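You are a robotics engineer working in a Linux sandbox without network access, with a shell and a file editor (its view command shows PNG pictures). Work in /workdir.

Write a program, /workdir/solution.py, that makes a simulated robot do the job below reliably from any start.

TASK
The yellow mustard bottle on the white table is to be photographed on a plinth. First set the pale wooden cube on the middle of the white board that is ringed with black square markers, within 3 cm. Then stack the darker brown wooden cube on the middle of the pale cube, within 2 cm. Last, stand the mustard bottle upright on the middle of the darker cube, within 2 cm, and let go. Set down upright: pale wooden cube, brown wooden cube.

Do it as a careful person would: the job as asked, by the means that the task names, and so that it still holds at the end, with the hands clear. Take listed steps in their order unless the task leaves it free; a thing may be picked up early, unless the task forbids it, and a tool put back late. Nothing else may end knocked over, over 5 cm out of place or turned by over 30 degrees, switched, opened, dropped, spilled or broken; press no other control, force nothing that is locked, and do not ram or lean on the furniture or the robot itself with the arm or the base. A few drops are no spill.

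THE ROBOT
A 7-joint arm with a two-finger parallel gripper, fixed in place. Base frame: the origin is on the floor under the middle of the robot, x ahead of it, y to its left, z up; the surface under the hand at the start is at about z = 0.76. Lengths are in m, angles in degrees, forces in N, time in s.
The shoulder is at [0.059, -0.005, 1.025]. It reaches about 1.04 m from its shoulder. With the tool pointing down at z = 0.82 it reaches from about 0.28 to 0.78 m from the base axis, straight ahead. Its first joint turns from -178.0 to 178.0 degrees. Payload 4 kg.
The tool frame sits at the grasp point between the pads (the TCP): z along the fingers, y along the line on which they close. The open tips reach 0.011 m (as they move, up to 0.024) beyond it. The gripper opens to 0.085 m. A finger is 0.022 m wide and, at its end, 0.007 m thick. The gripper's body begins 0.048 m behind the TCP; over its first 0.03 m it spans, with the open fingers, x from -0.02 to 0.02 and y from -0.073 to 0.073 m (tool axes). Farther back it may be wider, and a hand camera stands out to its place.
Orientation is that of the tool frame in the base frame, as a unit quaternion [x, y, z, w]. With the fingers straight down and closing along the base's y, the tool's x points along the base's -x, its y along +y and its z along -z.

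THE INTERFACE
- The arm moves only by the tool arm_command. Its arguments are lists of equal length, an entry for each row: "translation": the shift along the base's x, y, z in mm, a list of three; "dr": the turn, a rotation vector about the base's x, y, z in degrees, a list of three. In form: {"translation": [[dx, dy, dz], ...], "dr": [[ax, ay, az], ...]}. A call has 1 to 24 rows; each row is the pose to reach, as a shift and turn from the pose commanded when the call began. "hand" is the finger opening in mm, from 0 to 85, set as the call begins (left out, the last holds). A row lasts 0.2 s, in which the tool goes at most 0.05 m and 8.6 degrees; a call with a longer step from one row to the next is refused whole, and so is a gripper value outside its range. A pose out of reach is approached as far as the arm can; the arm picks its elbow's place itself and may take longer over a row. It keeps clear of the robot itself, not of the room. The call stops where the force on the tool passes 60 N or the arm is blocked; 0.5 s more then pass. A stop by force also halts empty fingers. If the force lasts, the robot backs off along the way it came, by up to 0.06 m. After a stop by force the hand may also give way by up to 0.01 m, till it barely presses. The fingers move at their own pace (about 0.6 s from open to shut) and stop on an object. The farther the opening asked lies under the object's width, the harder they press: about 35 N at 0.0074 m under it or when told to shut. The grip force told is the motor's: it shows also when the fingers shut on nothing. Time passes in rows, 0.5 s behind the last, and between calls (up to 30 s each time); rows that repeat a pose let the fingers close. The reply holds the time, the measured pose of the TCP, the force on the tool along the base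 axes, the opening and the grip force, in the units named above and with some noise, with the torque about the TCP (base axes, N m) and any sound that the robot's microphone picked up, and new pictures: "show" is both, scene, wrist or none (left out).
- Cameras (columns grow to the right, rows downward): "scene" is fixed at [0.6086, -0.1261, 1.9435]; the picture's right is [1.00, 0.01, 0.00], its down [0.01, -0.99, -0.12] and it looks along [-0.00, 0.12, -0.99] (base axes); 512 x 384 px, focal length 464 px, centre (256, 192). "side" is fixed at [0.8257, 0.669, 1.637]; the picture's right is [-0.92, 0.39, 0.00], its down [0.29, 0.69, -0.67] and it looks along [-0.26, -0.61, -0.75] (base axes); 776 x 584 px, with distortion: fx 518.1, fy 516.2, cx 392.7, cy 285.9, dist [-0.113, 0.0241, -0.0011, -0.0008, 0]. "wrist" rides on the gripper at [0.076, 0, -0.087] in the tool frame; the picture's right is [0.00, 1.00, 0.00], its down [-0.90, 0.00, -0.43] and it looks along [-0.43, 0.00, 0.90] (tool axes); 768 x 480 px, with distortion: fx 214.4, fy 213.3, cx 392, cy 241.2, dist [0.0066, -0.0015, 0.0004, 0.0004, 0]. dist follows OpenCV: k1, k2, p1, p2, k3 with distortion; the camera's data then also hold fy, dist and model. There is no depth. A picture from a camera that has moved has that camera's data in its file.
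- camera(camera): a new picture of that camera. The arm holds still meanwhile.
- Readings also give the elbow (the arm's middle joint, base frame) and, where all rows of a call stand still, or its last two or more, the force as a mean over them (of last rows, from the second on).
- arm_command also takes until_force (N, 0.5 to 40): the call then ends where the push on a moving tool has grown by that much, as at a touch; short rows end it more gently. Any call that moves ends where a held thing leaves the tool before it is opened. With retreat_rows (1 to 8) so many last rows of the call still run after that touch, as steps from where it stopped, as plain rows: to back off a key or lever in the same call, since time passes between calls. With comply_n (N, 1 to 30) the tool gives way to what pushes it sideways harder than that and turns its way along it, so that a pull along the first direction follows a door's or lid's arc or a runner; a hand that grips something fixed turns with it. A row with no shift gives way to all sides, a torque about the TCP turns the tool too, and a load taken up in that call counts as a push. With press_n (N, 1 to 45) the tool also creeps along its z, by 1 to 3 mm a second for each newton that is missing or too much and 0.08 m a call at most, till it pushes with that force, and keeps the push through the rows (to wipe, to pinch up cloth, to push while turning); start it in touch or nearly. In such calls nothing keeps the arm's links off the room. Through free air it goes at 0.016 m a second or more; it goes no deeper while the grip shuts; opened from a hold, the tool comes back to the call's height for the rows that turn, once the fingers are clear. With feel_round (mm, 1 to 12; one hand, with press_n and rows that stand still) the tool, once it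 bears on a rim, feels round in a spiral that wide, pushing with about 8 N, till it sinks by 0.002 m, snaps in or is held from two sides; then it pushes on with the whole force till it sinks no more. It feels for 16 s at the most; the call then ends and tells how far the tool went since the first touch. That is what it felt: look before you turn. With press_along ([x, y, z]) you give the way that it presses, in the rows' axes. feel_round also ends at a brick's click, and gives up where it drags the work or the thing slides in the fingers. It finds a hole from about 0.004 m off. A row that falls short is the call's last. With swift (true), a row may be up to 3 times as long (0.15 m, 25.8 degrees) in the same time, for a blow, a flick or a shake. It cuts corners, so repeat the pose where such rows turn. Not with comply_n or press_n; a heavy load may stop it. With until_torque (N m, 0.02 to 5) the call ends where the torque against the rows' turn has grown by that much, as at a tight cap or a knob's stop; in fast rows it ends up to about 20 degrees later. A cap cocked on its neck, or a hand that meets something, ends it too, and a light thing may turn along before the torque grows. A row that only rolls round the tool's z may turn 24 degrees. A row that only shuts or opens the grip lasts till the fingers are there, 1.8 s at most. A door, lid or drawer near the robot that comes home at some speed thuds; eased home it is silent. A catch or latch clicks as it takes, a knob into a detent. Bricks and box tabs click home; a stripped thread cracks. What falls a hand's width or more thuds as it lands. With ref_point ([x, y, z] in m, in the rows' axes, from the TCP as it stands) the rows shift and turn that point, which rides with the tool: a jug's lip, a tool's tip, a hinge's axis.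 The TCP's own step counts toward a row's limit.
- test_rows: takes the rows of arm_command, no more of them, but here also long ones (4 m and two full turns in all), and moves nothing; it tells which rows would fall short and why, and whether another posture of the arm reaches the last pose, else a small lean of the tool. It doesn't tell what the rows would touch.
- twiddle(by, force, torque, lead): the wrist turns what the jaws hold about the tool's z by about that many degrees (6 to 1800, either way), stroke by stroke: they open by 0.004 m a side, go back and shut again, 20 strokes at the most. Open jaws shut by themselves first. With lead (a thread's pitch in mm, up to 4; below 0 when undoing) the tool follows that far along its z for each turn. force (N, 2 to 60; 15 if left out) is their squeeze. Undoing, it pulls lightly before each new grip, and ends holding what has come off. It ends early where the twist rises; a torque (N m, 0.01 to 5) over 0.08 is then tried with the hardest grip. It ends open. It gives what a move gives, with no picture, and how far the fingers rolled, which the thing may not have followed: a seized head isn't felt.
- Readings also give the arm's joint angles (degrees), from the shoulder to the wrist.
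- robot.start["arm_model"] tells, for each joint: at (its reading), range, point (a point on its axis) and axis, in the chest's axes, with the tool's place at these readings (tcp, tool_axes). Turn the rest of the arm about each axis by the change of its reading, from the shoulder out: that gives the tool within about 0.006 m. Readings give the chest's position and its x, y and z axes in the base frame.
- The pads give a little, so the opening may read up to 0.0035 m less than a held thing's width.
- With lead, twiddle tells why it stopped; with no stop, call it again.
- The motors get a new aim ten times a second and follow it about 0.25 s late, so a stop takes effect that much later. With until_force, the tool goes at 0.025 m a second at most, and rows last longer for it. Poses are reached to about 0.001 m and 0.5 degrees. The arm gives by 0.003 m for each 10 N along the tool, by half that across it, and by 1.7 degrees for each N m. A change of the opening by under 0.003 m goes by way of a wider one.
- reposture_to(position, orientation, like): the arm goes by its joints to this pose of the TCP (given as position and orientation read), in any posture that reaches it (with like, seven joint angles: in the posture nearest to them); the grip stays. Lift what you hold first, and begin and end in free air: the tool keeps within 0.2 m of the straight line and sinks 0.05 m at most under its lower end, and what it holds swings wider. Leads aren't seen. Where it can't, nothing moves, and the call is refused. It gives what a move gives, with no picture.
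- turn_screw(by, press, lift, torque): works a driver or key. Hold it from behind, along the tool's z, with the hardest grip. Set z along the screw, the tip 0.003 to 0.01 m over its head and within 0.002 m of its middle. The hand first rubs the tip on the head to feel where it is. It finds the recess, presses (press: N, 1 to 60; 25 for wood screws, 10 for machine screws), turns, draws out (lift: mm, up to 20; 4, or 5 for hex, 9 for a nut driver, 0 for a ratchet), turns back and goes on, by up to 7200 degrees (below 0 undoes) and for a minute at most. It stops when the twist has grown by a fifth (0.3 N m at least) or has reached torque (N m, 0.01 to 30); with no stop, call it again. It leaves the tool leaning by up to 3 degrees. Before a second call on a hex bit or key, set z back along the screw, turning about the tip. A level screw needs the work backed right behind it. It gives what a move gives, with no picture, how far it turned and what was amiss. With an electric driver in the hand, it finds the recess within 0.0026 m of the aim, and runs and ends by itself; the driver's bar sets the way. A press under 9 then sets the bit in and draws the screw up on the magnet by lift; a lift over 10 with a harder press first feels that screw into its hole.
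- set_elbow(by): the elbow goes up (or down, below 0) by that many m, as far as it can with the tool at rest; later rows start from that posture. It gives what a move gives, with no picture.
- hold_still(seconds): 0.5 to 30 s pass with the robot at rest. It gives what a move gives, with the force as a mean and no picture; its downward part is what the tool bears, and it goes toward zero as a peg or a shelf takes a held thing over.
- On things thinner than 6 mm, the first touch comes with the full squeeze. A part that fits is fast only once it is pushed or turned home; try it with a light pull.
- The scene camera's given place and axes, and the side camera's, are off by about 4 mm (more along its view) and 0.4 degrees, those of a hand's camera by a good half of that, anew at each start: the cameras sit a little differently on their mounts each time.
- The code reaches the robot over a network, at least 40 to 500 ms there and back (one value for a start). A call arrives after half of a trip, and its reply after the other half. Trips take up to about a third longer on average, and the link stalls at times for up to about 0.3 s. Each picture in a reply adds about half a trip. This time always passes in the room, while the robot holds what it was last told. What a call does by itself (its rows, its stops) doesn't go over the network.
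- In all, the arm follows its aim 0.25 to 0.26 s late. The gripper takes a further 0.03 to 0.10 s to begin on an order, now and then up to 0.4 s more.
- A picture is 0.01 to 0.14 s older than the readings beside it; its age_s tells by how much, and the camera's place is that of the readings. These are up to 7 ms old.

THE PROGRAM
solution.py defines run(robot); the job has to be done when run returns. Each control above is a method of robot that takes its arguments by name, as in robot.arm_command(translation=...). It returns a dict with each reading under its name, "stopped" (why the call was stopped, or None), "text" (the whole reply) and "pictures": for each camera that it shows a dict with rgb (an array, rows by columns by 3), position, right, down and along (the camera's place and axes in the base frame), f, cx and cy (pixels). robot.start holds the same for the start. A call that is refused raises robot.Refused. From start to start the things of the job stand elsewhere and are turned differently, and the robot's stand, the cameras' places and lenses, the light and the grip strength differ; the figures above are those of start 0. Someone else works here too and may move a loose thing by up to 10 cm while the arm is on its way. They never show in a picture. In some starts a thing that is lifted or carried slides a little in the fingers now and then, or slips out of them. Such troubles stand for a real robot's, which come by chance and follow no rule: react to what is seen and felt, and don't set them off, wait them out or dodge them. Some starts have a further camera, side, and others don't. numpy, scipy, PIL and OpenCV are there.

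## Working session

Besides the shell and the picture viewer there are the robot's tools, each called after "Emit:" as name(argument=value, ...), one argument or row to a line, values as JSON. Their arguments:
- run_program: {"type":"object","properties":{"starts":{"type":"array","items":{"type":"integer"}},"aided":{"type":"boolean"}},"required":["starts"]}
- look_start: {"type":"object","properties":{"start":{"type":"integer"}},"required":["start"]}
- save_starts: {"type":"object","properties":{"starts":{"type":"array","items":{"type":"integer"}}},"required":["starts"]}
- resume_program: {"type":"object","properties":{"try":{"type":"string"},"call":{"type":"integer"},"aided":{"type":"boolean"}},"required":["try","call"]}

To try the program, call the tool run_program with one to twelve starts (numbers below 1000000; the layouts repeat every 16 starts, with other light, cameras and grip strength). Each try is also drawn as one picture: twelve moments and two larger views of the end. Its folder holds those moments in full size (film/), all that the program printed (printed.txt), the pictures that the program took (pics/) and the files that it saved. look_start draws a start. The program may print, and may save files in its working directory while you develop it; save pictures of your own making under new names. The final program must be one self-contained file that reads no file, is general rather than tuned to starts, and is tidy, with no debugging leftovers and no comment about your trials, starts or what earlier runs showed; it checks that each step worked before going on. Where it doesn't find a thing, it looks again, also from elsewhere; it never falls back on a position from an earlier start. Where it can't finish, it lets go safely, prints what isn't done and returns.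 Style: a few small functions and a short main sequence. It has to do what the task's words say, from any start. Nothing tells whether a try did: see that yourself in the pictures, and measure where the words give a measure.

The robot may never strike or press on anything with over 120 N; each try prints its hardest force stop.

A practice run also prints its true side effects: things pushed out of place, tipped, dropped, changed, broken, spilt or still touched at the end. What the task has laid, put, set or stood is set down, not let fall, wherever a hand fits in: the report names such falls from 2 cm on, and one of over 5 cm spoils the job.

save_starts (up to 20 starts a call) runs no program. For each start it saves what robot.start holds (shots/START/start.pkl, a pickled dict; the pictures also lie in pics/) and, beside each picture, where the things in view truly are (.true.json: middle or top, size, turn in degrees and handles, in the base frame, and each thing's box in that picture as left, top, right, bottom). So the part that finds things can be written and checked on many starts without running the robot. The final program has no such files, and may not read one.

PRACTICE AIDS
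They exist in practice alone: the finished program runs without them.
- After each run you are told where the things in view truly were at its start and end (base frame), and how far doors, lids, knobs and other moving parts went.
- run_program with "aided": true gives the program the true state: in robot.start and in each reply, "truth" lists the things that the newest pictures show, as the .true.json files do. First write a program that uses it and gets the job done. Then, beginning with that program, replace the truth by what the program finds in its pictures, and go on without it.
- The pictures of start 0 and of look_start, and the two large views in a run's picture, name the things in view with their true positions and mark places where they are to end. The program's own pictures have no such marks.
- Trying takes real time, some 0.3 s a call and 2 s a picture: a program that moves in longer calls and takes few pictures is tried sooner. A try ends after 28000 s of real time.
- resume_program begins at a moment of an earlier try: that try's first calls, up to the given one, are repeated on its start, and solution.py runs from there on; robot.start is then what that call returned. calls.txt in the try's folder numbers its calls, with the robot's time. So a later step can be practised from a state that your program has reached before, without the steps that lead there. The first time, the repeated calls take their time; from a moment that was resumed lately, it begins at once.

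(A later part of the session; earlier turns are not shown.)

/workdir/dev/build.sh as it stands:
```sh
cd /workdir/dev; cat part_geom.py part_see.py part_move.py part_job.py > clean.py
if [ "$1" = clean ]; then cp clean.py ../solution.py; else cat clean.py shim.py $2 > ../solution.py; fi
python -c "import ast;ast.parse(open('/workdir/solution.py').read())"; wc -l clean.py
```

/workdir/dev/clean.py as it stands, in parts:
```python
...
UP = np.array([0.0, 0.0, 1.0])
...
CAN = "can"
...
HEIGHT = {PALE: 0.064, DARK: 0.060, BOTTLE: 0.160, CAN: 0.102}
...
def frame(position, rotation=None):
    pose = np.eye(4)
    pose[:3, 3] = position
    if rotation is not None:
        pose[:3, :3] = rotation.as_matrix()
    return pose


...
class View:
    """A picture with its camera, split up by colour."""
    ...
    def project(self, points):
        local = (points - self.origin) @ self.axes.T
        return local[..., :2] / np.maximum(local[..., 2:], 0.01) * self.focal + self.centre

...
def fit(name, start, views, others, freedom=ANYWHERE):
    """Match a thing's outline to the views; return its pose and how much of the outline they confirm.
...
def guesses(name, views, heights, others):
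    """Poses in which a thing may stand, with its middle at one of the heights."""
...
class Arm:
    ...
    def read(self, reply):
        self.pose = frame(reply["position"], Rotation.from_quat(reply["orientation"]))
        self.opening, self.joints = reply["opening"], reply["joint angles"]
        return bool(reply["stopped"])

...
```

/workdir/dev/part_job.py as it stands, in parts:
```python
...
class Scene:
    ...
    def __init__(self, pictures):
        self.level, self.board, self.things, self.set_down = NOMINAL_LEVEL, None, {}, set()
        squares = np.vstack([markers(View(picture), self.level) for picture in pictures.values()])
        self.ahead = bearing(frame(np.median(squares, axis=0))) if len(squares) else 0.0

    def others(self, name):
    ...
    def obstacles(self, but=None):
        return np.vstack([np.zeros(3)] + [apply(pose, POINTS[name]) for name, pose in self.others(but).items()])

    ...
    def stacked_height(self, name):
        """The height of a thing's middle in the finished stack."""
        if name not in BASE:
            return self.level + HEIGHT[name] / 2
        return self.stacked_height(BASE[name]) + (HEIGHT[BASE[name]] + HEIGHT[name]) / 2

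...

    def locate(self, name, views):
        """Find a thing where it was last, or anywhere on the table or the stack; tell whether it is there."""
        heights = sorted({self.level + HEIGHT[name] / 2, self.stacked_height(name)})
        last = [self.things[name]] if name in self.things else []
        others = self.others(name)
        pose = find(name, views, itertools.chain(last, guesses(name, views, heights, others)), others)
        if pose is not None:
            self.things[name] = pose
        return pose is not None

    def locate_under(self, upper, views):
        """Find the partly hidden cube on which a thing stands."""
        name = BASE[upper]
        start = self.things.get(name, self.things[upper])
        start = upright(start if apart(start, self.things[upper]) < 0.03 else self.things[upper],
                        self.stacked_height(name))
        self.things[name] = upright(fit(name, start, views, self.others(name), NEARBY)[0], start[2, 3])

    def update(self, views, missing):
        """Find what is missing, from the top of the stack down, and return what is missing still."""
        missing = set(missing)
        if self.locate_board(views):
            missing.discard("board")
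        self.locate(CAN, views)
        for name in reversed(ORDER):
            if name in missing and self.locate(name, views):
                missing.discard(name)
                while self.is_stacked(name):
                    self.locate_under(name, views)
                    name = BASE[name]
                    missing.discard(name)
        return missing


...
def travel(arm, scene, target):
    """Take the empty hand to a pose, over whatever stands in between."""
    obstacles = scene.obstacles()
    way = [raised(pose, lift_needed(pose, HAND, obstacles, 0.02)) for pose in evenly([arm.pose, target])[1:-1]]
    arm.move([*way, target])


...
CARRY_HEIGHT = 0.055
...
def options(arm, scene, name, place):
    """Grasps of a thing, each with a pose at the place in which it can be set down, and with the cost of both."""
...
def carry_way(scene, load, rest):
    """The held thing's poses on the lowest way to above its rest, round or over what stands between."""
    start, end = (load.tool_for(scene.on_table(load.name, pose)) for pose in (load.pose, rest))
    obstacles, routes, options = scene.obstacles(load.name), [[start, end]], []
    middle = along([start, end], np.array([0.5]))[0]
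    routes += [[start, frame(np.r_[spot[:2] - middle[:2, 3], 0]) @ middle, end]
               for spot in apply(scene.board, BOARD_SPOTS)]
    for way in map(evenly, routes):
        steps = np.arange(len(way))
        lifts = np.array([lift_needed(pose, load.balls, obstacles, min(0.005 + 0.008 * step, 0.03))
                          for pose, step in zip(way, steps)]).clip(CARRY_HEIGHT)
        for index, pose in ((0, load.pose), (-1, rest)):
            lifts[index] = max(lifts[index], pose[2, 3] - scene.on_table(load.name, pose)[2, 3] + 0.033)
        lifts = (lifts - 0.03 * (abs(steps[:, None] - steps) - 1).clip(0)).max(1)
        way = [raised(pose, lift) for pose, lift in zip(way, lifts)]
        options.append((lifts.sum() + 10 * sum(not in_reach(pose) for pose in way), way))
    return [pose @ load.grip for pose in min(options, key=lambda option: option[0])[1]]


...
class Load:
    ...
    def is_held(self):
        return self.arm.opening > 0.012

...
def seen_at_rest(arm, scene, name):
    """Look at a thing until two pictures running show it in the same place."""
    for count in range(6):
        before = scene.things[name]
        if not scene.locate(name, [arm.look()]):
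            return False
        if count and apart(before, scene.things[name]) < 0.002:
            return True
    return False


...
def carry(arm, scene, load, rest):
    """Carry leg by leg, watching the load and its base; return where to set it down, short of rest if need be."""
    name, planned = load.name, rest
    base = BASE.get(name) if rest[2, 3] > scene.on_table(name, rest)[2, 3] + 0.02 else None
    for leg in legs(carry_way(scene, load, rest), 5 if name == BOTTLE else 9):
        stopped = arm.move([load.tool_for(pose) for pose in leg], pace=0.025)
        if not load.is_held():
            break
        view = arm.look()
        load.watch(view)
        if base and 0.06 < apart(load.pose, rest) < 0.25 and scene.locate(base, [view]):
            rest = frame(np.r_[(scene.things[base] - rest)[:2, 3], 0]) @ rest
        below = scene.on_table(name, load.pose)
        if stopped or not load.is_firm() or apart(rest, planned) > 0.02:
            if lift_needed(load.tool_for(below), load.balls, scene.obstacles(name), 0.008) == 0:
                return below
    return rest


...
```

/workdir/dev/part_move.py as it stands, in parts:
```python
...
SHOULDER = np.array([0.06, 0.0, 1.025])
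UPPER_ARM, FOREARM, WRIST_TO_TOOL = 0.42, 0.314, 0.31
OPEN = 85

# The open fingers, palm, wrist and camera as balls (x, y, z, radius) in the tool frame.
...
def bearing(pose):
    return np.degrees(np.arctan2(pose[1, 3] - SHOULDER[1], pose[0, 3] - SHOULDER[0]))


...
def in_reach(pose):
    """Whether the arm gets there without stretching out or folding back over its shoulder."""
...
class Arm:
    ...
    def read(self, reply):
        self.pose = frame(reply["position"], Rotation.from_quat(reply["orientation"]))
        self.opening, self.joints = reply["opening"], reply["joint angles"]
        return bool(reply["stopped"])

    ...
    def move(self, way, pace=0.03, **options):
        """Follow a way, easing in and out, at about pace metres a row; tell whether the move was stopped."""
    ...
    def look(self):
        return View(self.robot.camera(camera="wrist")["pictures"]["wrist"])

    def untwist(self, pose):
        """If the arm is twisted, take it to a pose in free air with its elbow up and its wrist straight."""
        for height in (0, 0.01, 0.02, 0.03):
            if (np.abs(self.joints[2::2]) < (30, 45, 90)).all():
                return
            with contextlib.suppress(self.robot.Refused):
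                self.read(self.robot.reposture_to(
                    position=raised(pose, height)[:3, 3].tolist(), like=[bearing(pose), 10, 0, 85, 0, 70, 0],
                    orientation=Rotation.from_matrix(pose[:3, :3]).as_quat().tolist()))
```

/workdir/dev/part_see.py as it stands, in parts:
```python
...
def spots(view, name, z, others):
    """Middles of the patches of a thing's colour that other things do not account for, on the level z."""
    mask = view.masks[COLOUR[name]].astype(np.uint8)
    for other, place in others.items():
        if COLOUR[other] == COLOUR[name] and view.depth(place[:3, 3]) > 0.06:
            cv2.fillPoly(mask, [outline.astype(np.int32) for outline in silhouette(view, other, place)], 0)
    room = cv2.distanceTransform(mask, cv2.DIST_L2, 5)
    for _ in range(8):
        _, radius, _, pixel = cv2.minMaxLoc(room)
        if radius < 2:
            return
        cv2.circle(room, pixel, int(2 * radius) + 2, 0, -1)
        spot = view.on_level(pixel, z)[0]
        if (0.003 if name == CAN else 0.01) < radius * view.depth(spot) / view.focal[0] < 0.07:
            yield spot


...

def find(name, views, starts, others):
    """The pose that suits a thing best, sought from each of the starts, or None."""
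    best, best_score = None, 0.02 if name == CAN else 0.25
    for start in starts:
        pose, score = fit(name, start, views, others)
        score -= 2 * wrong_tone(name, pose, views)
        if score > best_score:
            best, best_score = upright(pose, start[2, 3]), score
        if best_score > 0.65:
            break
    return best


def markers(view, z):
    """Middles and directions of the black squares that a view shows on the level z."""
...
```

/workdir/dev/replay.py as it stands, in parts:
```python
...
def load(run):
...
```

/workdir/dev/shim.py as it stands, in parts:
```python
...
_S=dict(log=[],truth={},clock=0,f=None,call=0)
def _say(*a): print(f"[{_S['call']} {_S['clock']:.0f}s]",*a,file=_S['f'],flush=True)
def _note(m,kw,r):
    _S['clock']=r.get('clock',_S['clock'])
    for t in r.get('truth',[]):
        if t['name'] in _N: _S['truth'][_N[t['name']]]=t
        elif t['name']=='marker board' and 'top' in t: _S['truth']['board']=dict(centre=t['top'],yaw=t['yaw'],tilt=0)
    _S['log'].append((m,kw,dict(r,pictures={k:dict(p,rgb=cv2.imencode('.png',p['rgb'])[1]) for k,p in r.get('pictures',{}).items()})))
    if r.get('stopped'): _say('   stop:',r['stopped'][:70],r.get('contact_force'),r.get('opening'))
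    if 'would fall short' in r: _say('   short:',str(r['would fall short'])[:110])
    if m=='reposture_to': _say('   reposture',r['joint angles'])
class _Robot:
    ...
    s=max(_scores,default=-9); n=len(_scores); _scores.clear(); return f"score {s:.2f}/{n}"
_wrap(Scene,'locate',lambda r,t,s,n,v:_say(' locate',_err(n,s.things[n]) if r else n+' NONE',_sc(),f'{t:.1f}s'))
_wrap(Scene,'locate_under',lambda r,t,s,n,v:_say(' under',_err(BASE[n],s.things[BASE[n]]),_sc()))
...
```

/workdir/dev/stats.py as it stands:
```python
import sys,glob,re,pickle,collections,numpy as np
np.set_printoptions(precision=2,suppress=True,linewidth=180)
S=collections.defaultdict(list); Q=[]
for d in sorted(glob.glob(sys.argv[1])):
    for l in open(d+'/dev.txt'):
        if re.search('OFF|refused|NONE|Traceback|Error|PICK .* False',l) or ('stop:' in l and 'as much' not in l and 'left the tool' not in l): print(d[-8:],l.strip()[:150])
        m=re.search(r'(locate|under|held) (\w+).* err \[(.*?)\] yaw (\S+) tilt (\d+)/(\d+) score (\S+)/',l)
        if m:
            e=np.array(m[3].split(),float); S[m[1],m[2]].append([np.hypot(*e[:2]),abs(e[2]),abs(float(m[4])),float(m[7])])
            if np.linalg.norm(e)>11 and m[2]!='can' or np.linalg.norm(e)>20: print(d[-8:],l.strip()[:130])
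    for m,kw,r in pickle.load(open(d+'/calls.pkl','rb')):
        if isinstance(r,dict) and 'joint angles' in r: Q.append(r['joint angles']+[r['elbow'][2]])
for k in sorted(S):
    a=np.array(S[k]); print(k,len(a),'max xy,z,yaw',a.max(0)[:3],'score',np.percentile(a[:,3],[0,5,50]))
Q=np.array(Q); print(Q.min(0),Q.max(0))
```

View /tmp/a.png

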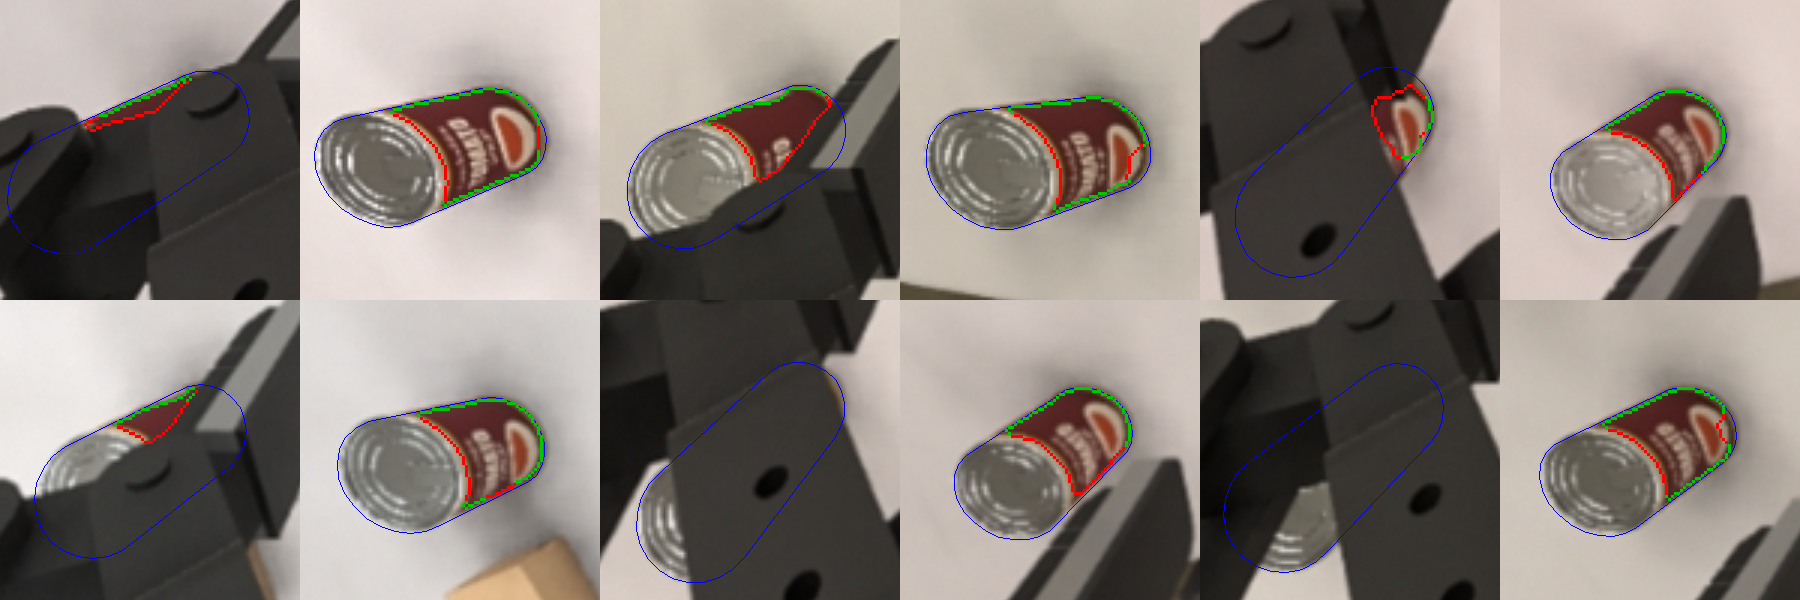

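```bash
cd /workdir; cat > dev/t_pole.py <<'E'
import pickle,glob,sys,numpy as np
from scipy.spatial.transform import Rotation as R
P=np.array([-.04,.165]); t=np.linspace(0,1,30)[:,None]
for d in sorted(glob.glob(sys.argv[1])):
    best=(9,)
    for i,(m,kw,r) in enumerate(pickle.load(open(d+'/calls.pkl','rb'))):
        if i and isinstance(r,dict) and 'elbow' in r:
            w=np.array(r['position'])-.31*R.from_quat(r['orientation']).as_matrix()[:,2]; e=np.array(r['elbow']); s=np.array([.06,0,1.025])
            pts=np.vstack([s+(e-s)*t,e+(w-e)*t]); k=np.linalg.norm(pts[:,:2]-P,axis=1)
            best=min(best,(round(k.min(),3),i,r['joint angles'],r['contact_force']))
    if best[0]<.14: print(d[-7:],best)
E
python dev/t_pole.py 'runs/00[78]_*'; python - <<'E'
import pickle,glob,json,time
exec(open('/workdir/dev/clean.py').read())
np.set_printoptions(precision=0,suppress=True)
for k in range(16):
    s=pickle.load(open(f'/workdir/shots/{k}/start.pkl','rb')); T=None
    for f in glob.glob(f'/workdir/shots/{k}/pics/*.true.json'):
        tr=json.load(open(f)); tr=tr if isinstance(tr,list) else tr['things']
        for x in tr:
            if x['name']=='soup can': T=np.array(x['centre'])
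    out=[]
    for cams in (['scene','wrist'],['scene','wrist','side']):
        vs=[View(s['pictures'][c]) for c in cams]
        ms=[fit(CAN,st,vs,{}) for st in guesses(CAN,vs,[.8125],{})]
        P,sc=max(ms,key=lambda m:m[1],default=(np.eye(4),-1)); out.append(((P[:3,3]-T)*1000 if T is not None else P[:3,3]*1000,round(float(sc),2),len(ms)))
    print(k,T is not None,out)
E
```

```text
_start9 (np.float64(0.1), 136, [91.1, 48.9, 40.0, 87.3, 15.4, -4.7, -48.2], [-0.4, -0.3, -0.1])
start33 (np.float64(0.114), 73, [86.5, 43.5, 41.7, 100.2, 22.0, -16.2, -49.3], [0.1, 0.0, -0.3])
start35 (np.float64(0.004), 148, [124.8, 38.9, 93.6, 80.9, 122.8, -77.4, -140.6], [-0.2, 0.0, -0.3])
start36 (np.float64(0.123), 68, [83.3, 54.3, 79.3, 120.7, 45.0, -24.5, -93.9], [0.2, -0.1, 0.3])
start39 (np.float64(0.09), 7, [94.8, 20.7, -1.1, 132.7, 48.3, 48.6, -144.2], [-0.4, 0.0, 0.3])
start40 (np.float64(0.023), 74, [116.2, 50.4, 48.6, 90.3, 51.8, 8.6, -99.0], [-0.1, -0.1, 0.4])
start42 (np.float64(0.112), 134, [87.1, 51.0, 36.8, 79.9, 22.6, -0.4, -55.2], [0.8, 0.0, 0.0])
start43 (np.float64(0.054), 69, [106.2, 41.1, 22.1, 96.1, 89.7, 27.1, -127.9], [-0.9, 0.0, 0.2])
start44 (np.float64(0.13), 118, [81.5, 26.9, 79.5, 77.8, 149.5, -89.5, -152.4], [0.7, 0.4, 0.8])
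start45 (np.float64(0.059), 71, [105.1, 51.0, 51.7, 91.9, 40.8, -4.7, -83.3], [-0.5, 0.7, 0.0])
0 False [(array([503., 301., 812.]), 0.38, 3), (array([503., 297., 812.]), 0.27, 6)]
1 True [(array([-1.,  1.,  1.]), 0.2, 2), (array([0., 1., 1.]), 0.18, 2)]
2 False [(array([479., 301., 812.]), 0.35, 3), (array([478., 301., 812.]), 0.34, 5)]
3 False [(array([-71., 391., 813.]), 0.25, 1), (array([-72., 392., 813.]), 0.22, 4)]
4 True [(array([-6.,  2.,  2.]), 0.25, 1), (array([ 2., -1.,  2.]), 0.34, 2)]
5 False [(array([389., 211., 812.]), 0.4, 2), (array([389., 213., 813.]), 0.48, 3)]
6 True [(array([-1.,  1.,  1.]), 0.4, 3), (array([-3., -7.,  1.]), 0.29, 3)]
7 True [(array([-2.,  1.,  1.]), 0.13, 6), (array([-1.,  2.,  1.]), 0.4, 6)]
8 True [(array([-4.,  1.,  1.]), 0.09, 2), (array([-1., -3.,  1.]), 0.07, 3)]
9 False [(array([ 75., 547., 813.]), 0.28, 4), (array([ 71., 550., 812.]), 0.38, 11)]
10 False [(array([185., 437., 812.]), 0.11, 3), (array([183., 438., 811.]), 0.16, 7)]
11 False [(array([-77., 699., 813.]), 0.4, 2), (array([-73., 693., 813.]), 0.13, 5)]
12 False [(array([226., 396., 813.]), 0.14, 3), (array([231., 387., 813.]), 0.35, 9)]
13 True [(array([-1.,  5.,  2.]), 0.17, 1), (array([-2., -2.,  2.]), 0.33, 2)]
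14 False [(array([485., 298., 812.]), 0.29, 2), (array([491., 300., 813.]), 0.27, 6)]
15 False [(array([ 26., 583., 813.]), 0.29, 1), (array([ 40., 581., 812.]), 0.31, 6)]
```

```bash
cd /workdir; ls runs/008_start35/film; sed -n '146,150p' runs/008_start35/calls.txt; python - <<'E'
import pickle,cv2
exec(open('/workdir/dev/clean.py').read())
ims=[]
for k in (3,8,6):
    s=pickle.load(open(f'/workdir/shots/{k}/start.pkl','rb'))
    row=[]
    for c in ('scene','side'):
        p=s['pictures'][c]; v=View(p); lens=np.array([[v.focal[0],0,v.centre[0]],[0,v.focal[1],v.centre[1]],[0,0,1]])
        im=cv2.undistort(p['rgb'],lens,np.array(p.get('dist',[0.]*5),float))[:,:,::-1].copy()
        for z in np.arange(.75,1.6,.1):
            cv2.circle(im,tuple(v.project(np.array([-.04,.165,z])).astype(int).tolist()),3,(0,0,255),-1)
            cv2.circle(im,tuple(v.project(np.array([.06,0,z])).astype(int).tolist()),2,(255,0,0),-1)
        row.append(cv2.resize(im,(512,384)))
    ims.append(np.vstack(row))
cv2.imwrite('/tmp/a.png',np.hstack(ims))
E
```

```text
00_0s.png
01_22s.png
02_48s.png
03_70s.png
04_93s.png
05_123s.png
06_152s.png
07_194s.png
08_233s.png
09_276s.png
10_351s.png
11_408s.png
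146 318.1 s arm_command
147 321.1 s arm_command
148 327.6 s arm_command
149 327.9 s camera
150 330.6 s arm_command
```

View /tmp/a.png

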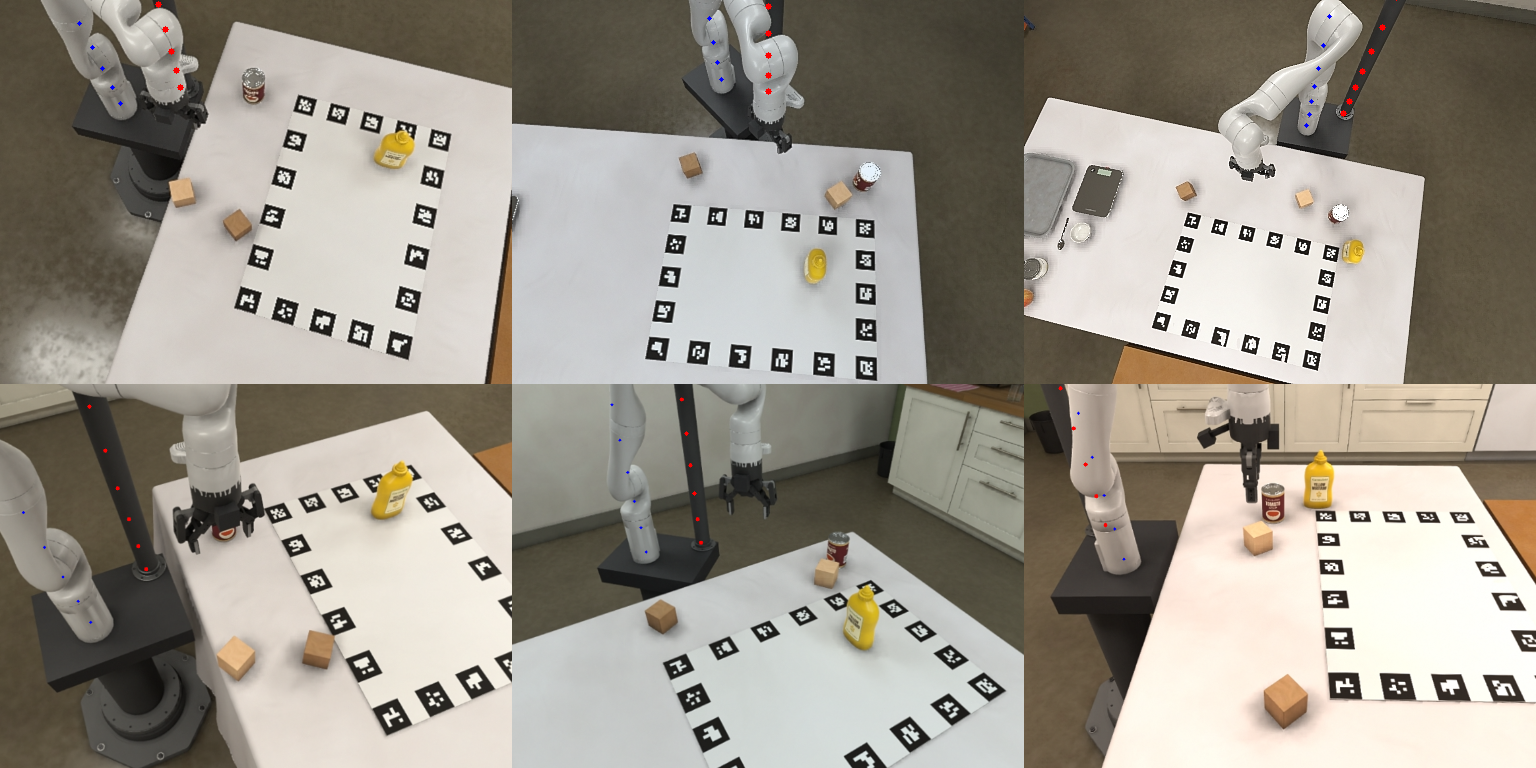

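View /workdir/runs/008_start35/film.png

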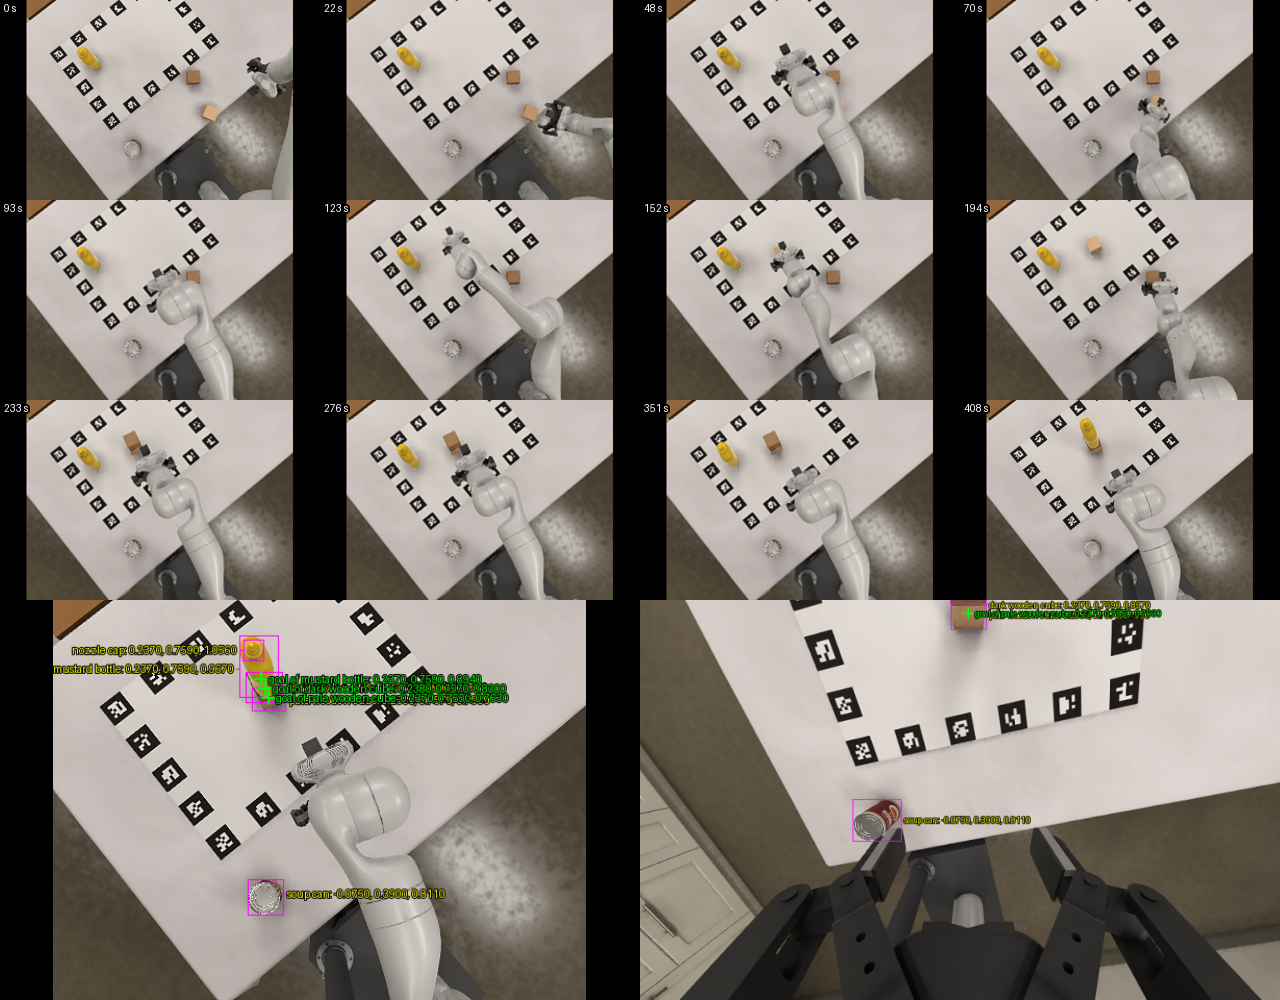

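```bash
cd /workdir/dev; python - <<'E'
s=open('part_move.py').read()
s=s.replace('''OPEN = 85
''','''POLE = np.array([-0.04, 0.165])  # the upright on the robot's own stand
OPEN = 85
''')
s=s.replace('''        self.opening, self.joints = reply["opening"], reply["joint angles"]
''','''        self.opening, self.joints, self.elbow = reply["opening"], reply["joint angles"], reply["elbow"]
''')
s=s.replace('''    def untwist(''','''    def mind_pole(self):
        """Swing the elbow up and away if the upper arm is nearing the pole."""
        if np.linalg.norm(np.linspace(SHOULDER, self.elbow)[:, :2] - POLE, axis=1).min() < 0.15:
            self.read(self.robot.set_elbow(by=0.3))

    def untwist(''')
open('part_move.py','w').write(s)

s=open('part_job.py').read()
s=s.replace('''    arm.move([*way, target])
''','''    for leg in np.array_split(np.array([*way, target]), len(way) // 7 + 1):
        arm.move(leg)
        arm.mind_pole()
''')
s=s.replace('''        squares = np.vstack([markers(View(picture), self.level) for picture in pictures.values()])
        self.ahead = bearing(frame(np.median(squares, axis=0))) if len(squares) else 0.0
''','''        views = [View(picture) for picture in pictures.values()]
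        squares = np.vstack([markers(view, self.level) for view in views])
        self.ahead = bearing(frame(np.median(squares, axis=0))) if len(squares) else 0.0
        self.locate(CAN, views)
''')
a=s.index('    def locate(self'); b=s.index('    def locate_under')
s=s[:a]+'''    def locate(self, name, views, heights=None, least=0.25):
        """Find a thing where it was last, or anywhere on the table or the stack; tell whether it is there."""
        heights = heights or {self.level + HEIGHT[name] / 2, self.stacked_height(name)}
        last = [self.things[name]] if name in self.things else []
        others = self.others(name)
        pose = find(name, views, itertools.chain(last, guesses(name, views, heights, others)), others, least)
        if pose is not None:
            self.things[name] = pose
        return pose is not None

    def follow(self, name, view, least=0.25):
        """Find a thing again, which may have been pushed along its level."""
        return self.locate(name, [view], [self.things[name][2, 3]], least)

'''+s[b:]
s=s.replace("self.locate(CAN, views)","self.locate(CAN, views, least=0.08)")
s=s.replace("if not scene.locate(name, [arm.look()]):","if not scene.follow(name, arm.look()):")
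s=s.replace("and scene.locate(base, [view]):","and scene.follow(base, view, least=0.45):")
s=s.replace('''    obstacles, routes, options = scene.obstacles(load.name), [[start, end]], []
''','''    obstacles, routes, ways = scene.obstacles(load.name) + UP * (CARRY_HEIGHT - 0.035), [[start, end]], []
''').replace('''        options.append((lifts.sum() + 10 * sum(not in_reach(pose) for pose in way), way))
    return [pose @ load.grip for pose in min(options, key=lambda option: option[0])[1]]
''','''        ways.append((lifts.sum() + 10 * sum(not in_reach(pose) for pose in way), way))
    return [pose @ load.grip for pose in min(ways, key=lambda option: option[0])[1]]
''').replace("pose)[2, 3] + 0.033)","pose)[2, 3] + CARRY_HEIGHT)")
s=s.replace('''        if not load.is_held():
            break
        view = arm.look()
''','''        if not load.is_held():
            break
        arm.mind_pole()
        view = arm.look()
''')
open('part_job.py','w').write(s)
s=open('part_see.py').read()
s=s.replace("def find(name, views, starts, others):","def find(name, views, starts, others, least):").replace("best, best_score = None, 0.02 if name == CAN else 0.25","best, best_score = None, least")
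s=s.replace('''sought from each of the starts, or None."""''','''sought from each of the starts; None if none scores the least."""''')
s=s.replace("if (0.003 if name == CAN else 0.01) < radius","if 0.007 < radius")
open('part_see.py','w').write(s)
s=open('shim.py').read()
s=s.replace("lambda r,t,s,n,v:_say(' locate'","lambda r,t,s,n,v,*a,**k:_say(' locate'")
s=s.replace("    if m=='reposture_to': _say('   reposture',r['joint angles'])","    if m in('reposture_to','set_elbow'): _say('   '+m,_S.get('q'),'->',r['joint angles'],r['text'][:60].replace('\\n',' | '))\n    _S['q']=r.get('joint angles',_S.get('q'))")
open('shim.py','w').write(s)
E
sh build.sh
```

```text
833 clean.py
```

Emit:
run_program(
  starts=[51,55,56,59,61],
  aided=true,
)

```text
start 51: the program ran to its end; ended at 205 s after 120 calls; force stops 0; side effects: none; picture: runs/009_start51/film.png
truly, at the start (base frame, m): pale wooden cube middle [0.299, 0.279, 0.792], turned 118.0 degrees; marker board top [0.237, 0.755, 0.763], turned 88.0 degrees; dark wooden cube middle [0.351, 0.456, 0.79], turned 142.0 degrees; mustard bottle middle [0.036, 0.835, 0.843], turned 90.0 degrees
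truly, at the end (base frame, m): pale wooden cube middle [0.234, 0.756, 0.795], turned 77.0 degrees; marker board top [0.237, 0.755, 0.763], turned 88.0 degrees; dark wooden cube middle [0.233, 0.757, 0.857], turned 167.0 degrees; mustard bottle middle [0.232, 0.762, 0.967], turned 77.0 degrees; nozzle cap middle [0.232, 0.762, 1.056], turned 77.0 degrees; soup can middle [-0.075, 0.39, 0.811], turned 90.0 degrees
The bottle stands on the two cubes in the middle of the board.

start 55: the program ran to its end; ended at 192 s after 110 calls; force stops 0; side effects: none; picture: runs/009_start55/film.png
truly, at the start (base frame, m): pale wooden cube middle [0.25, 0.25, 0.792], turned -100.0 degrees; marker board top [0.61, 0.528, 0.763], turned 43.0 degrees; dark wooden cube middle [0.5, 0.085, 0.79], turned 117.0 degrees; mustard bottle middle [0.515, 0.631, 0.843], turned 45.0 degrees
truly, at the end (base frame, m): pale wooden cube middle [0.61, 0.529, 0.795], turned -46.0 degrees; marker board top [0.61, 0.528, 0.763], turned 43.0 degrees; dark wooden cube middle [0.61, 0.529, 0.857], turned 133.0 degrees; mustard bottle middle [0.612, 0.531, 0.967], turned 44.0 degrees; nozzle cap middle [0.612, 0.531, 1.056], turned 44.0 degrees; soup can middle [0.132, 0.491, 0.811], turned 45.0 degrees
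The bottle stands on the two cubes in the middle of the board.

start 56: the program ran to its end; ended at 238 s after 140 calls; force stops 0; side effects: none; picture: runs/009_start56/film.png
truly, at the start (base frame, m): pale wooden cube middle [0.073, 0.639, 0.792], turned 171.0 degrees; marker board top [0.443, 0.696, 0.763], turned 43.0 degrees; dark wooden cube middle [0.373, 0.222, 0.79], turned -21.0 degrees; mustard bottle middle [0.301, 0.754, 0.843], turned 45.0 degrees; soup can middle [-0.036, 0.658, 0.811], turned 45.0 degrees
truly, at the end (base frame, m): pale wooden cube middle [0.443, 0.693, 0.795], turned 61.0 degrees; marker board top [0.443, 0.696, 0.763], turned 43.0 degrees; dark wooden cube middle [0.445, 0.69, 0.857], turned 61.0 degrees; mustard bottle middle [0.442, 0.691, 0.967], turned 62.0 degrees; nozzle cap middle [0.442, 0.691, 1.056], turned 62.0 degrees
The bottle stands on the two cubes in the middle of the board.

start 59: the program ran to its end; ended at 316 s after 181 calls; force stops 0; side effects: none; picture: runs/009_start59/film.png
truly, at the start (base frame, m): pale wooden cube middle [0.043, 0.569, 0.792], turned -160.0 degrees; marker board top [0.41, 0.728, 0.763], turned 43.0 degrees; dark wooden cube middle [0.47, 0.254, 0.79], turned -153.0 degrees; mustard bottle middle [0.269, 0.725, 0.843], turned 45.0 degrees; soup can middle [-0.068, 0.69, 0.811], turned 45.0 degrees; nozzle cap middle [0.269, 0.725, 0.932], turned 45.0 degrees
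truly, at the end (base frame, m): pale wooden cube middle [0.409, 0.727, 0.795], turned 154.0 degrees; marker board top [0.41, 0.728, 0.763], turned 43.0 degrees; dark wooden cube middle [0.409, 0.725, 0.857], turned 154.0 degrees; mustard bottle middle [0.406, 0.726, 0.967], turned 62.0 degrees; nozzle cap middle [0.406, 0.726, 1.056], turned 62.0 degrees
The dark cube slipped out of the fingers.
The dark cube slipped out of the fingers.
The bottle stands on the two cubes in the middle of the board.

start 61: the program ran to its end; ended at 486 s after 239 calls; force stops 0; side effects: none; picture: runs/009_start61/film.png
truly, at the start (base frame, m): pale wooden cube middle [0.311, 0.537, 0.792], turned 58.0 degrees; marker board top [0.675, 0.588, 0.763], turned 43.0 degrees; dark wooden cube middle [0.506, 0.194, 0.79], turned -133.0 degrees; mustard bottle middle [0.416, 0.732, 0.843], turned 45.0 degrees
truly, at the end (base frame, m): pale wooden cube middle [0.677, 0.588, 0.795], turned -46.0 degrees; marker board top [0.675, 0.588, 0.763], turned 43.0 degrees; dark wooden cube middle [0.677, 0.587, 0.857], turned -137.0 degrees; mustard bottle middle [0.674, 0.586, 0.967], turned 43.0 degrees; nozzle cap middle [0.674, 0.586, 1.056], turned 43.0 degrees; soup can middle [0.197, 0.55, 0.811], turned 45.0 degrees
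The pale cube slipped out of the fingers.
The pale cube slipped out of the fingers.
The bottle stands on the two cubes in the middle of the board.
```

```bash
cd /workdir; ls; ls runs | tail -20; python dev/t_pole.py 'runs/009_*'; python dev/stats.py 'runs/009_*'
```

```text
dev
pics
runs
shots
solution.py
start0
006_start9
007_start0
007_start9
008_start33
008_start34
008_start35
008_start36
008_start37
008_start38
008_start39
008_start40
008_start42
008_start43
008_start44
008_start45
009_start51
009_start55
009_start56
009_start59
009_start61
start51 (np.float64(0.065), 91, [101.9, 41.7, 14.7, 92.2, 18.2, -13.9, -26.5], [0.2, 0.9, 0.3])
start55 (np.float64(0.09), 15, [94.3, 20.6, -1.5, 133.0, 48.1, 48.9, -145.4], [0.2, -0.7, 0.5])
start56 (np.float64(0.022), 108, [116.0, 50.0, 49.7, 91.2, 48.9, 6.4, -95.0], [0.2, 0.6, -1.0])
start59 (np.float64(0.079), 153, [97.9, 38.9, 9.8, 97.4, 96.8, 32.6, -128.9], [-0.1, 0.0, 0.0])
start61 (np.float64(0.06), 141, [104.6, 50.2, 50.1, 91.7, 31.3, -3.0, -73.2], [-0.7, 0.4, 0.6])
_start51 [23 48s]    OFF [4. 1. 0.] [ 0. -0. -0.] [45.1, 30.8, -14.7, 115.4, -62.4, 19.0, 102.7]
_start51 [103 176s]  locate dark cube NONE score 0.18/13 0.3s
_start51 [106 180s]  locate dark cube NONE score 0.11/22 0.5s
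_start55 [61 109s]  locate pale cube NONE score 0.35/4 0.2s
_start55 [97 169s]  locate dark cube NONE score 0.37/16 0.3s
('held', 'bottle') 25 max xy,z,yaw [4.47 3.   2.  ] score [0.15 0.19 0.41]
('held', 'dark') 32 max xy,z,yaw [3.16 4.   1.  ] score [0.44 0.46 0.62]
('held', 'pale') 35 max xy,z,yaw [3.61 3.   4.  ] score [0.42 0.45 0.57]
('locate', 'bottle') 40 max xy,z,yaw [5.83 2.   4.  ] score [0.41 0.43 0.59]
('locate', 'can') 28 max xy,z,yaw [ 6.71  1.   45.  ] score [0.17 0.19 0.38]
('locate', 'dark') 45 max xy,z,yaw [5. 2. 5.] score [0.36 0.57 0.75]
('locate', 'pale') 36 max xy,z,yaw [5. 2. 3.] score [0.45 0.57 0.76]
('under', 'dark') 5 max xy,z,yaw [4.24 2.   2.  ] score [0. 0. 0.]
('under', 'pale') 12 max xy,z,yaw [4.12 2.   1.  ] score [0.16 0.22 0.33]
[ -40.4   -18.3   -74.8    46.7  -151.    -88.7  -169.3     1.19] [118.3   67.    76.5  138.8  167.8   95.4  155.7    1.45]
```

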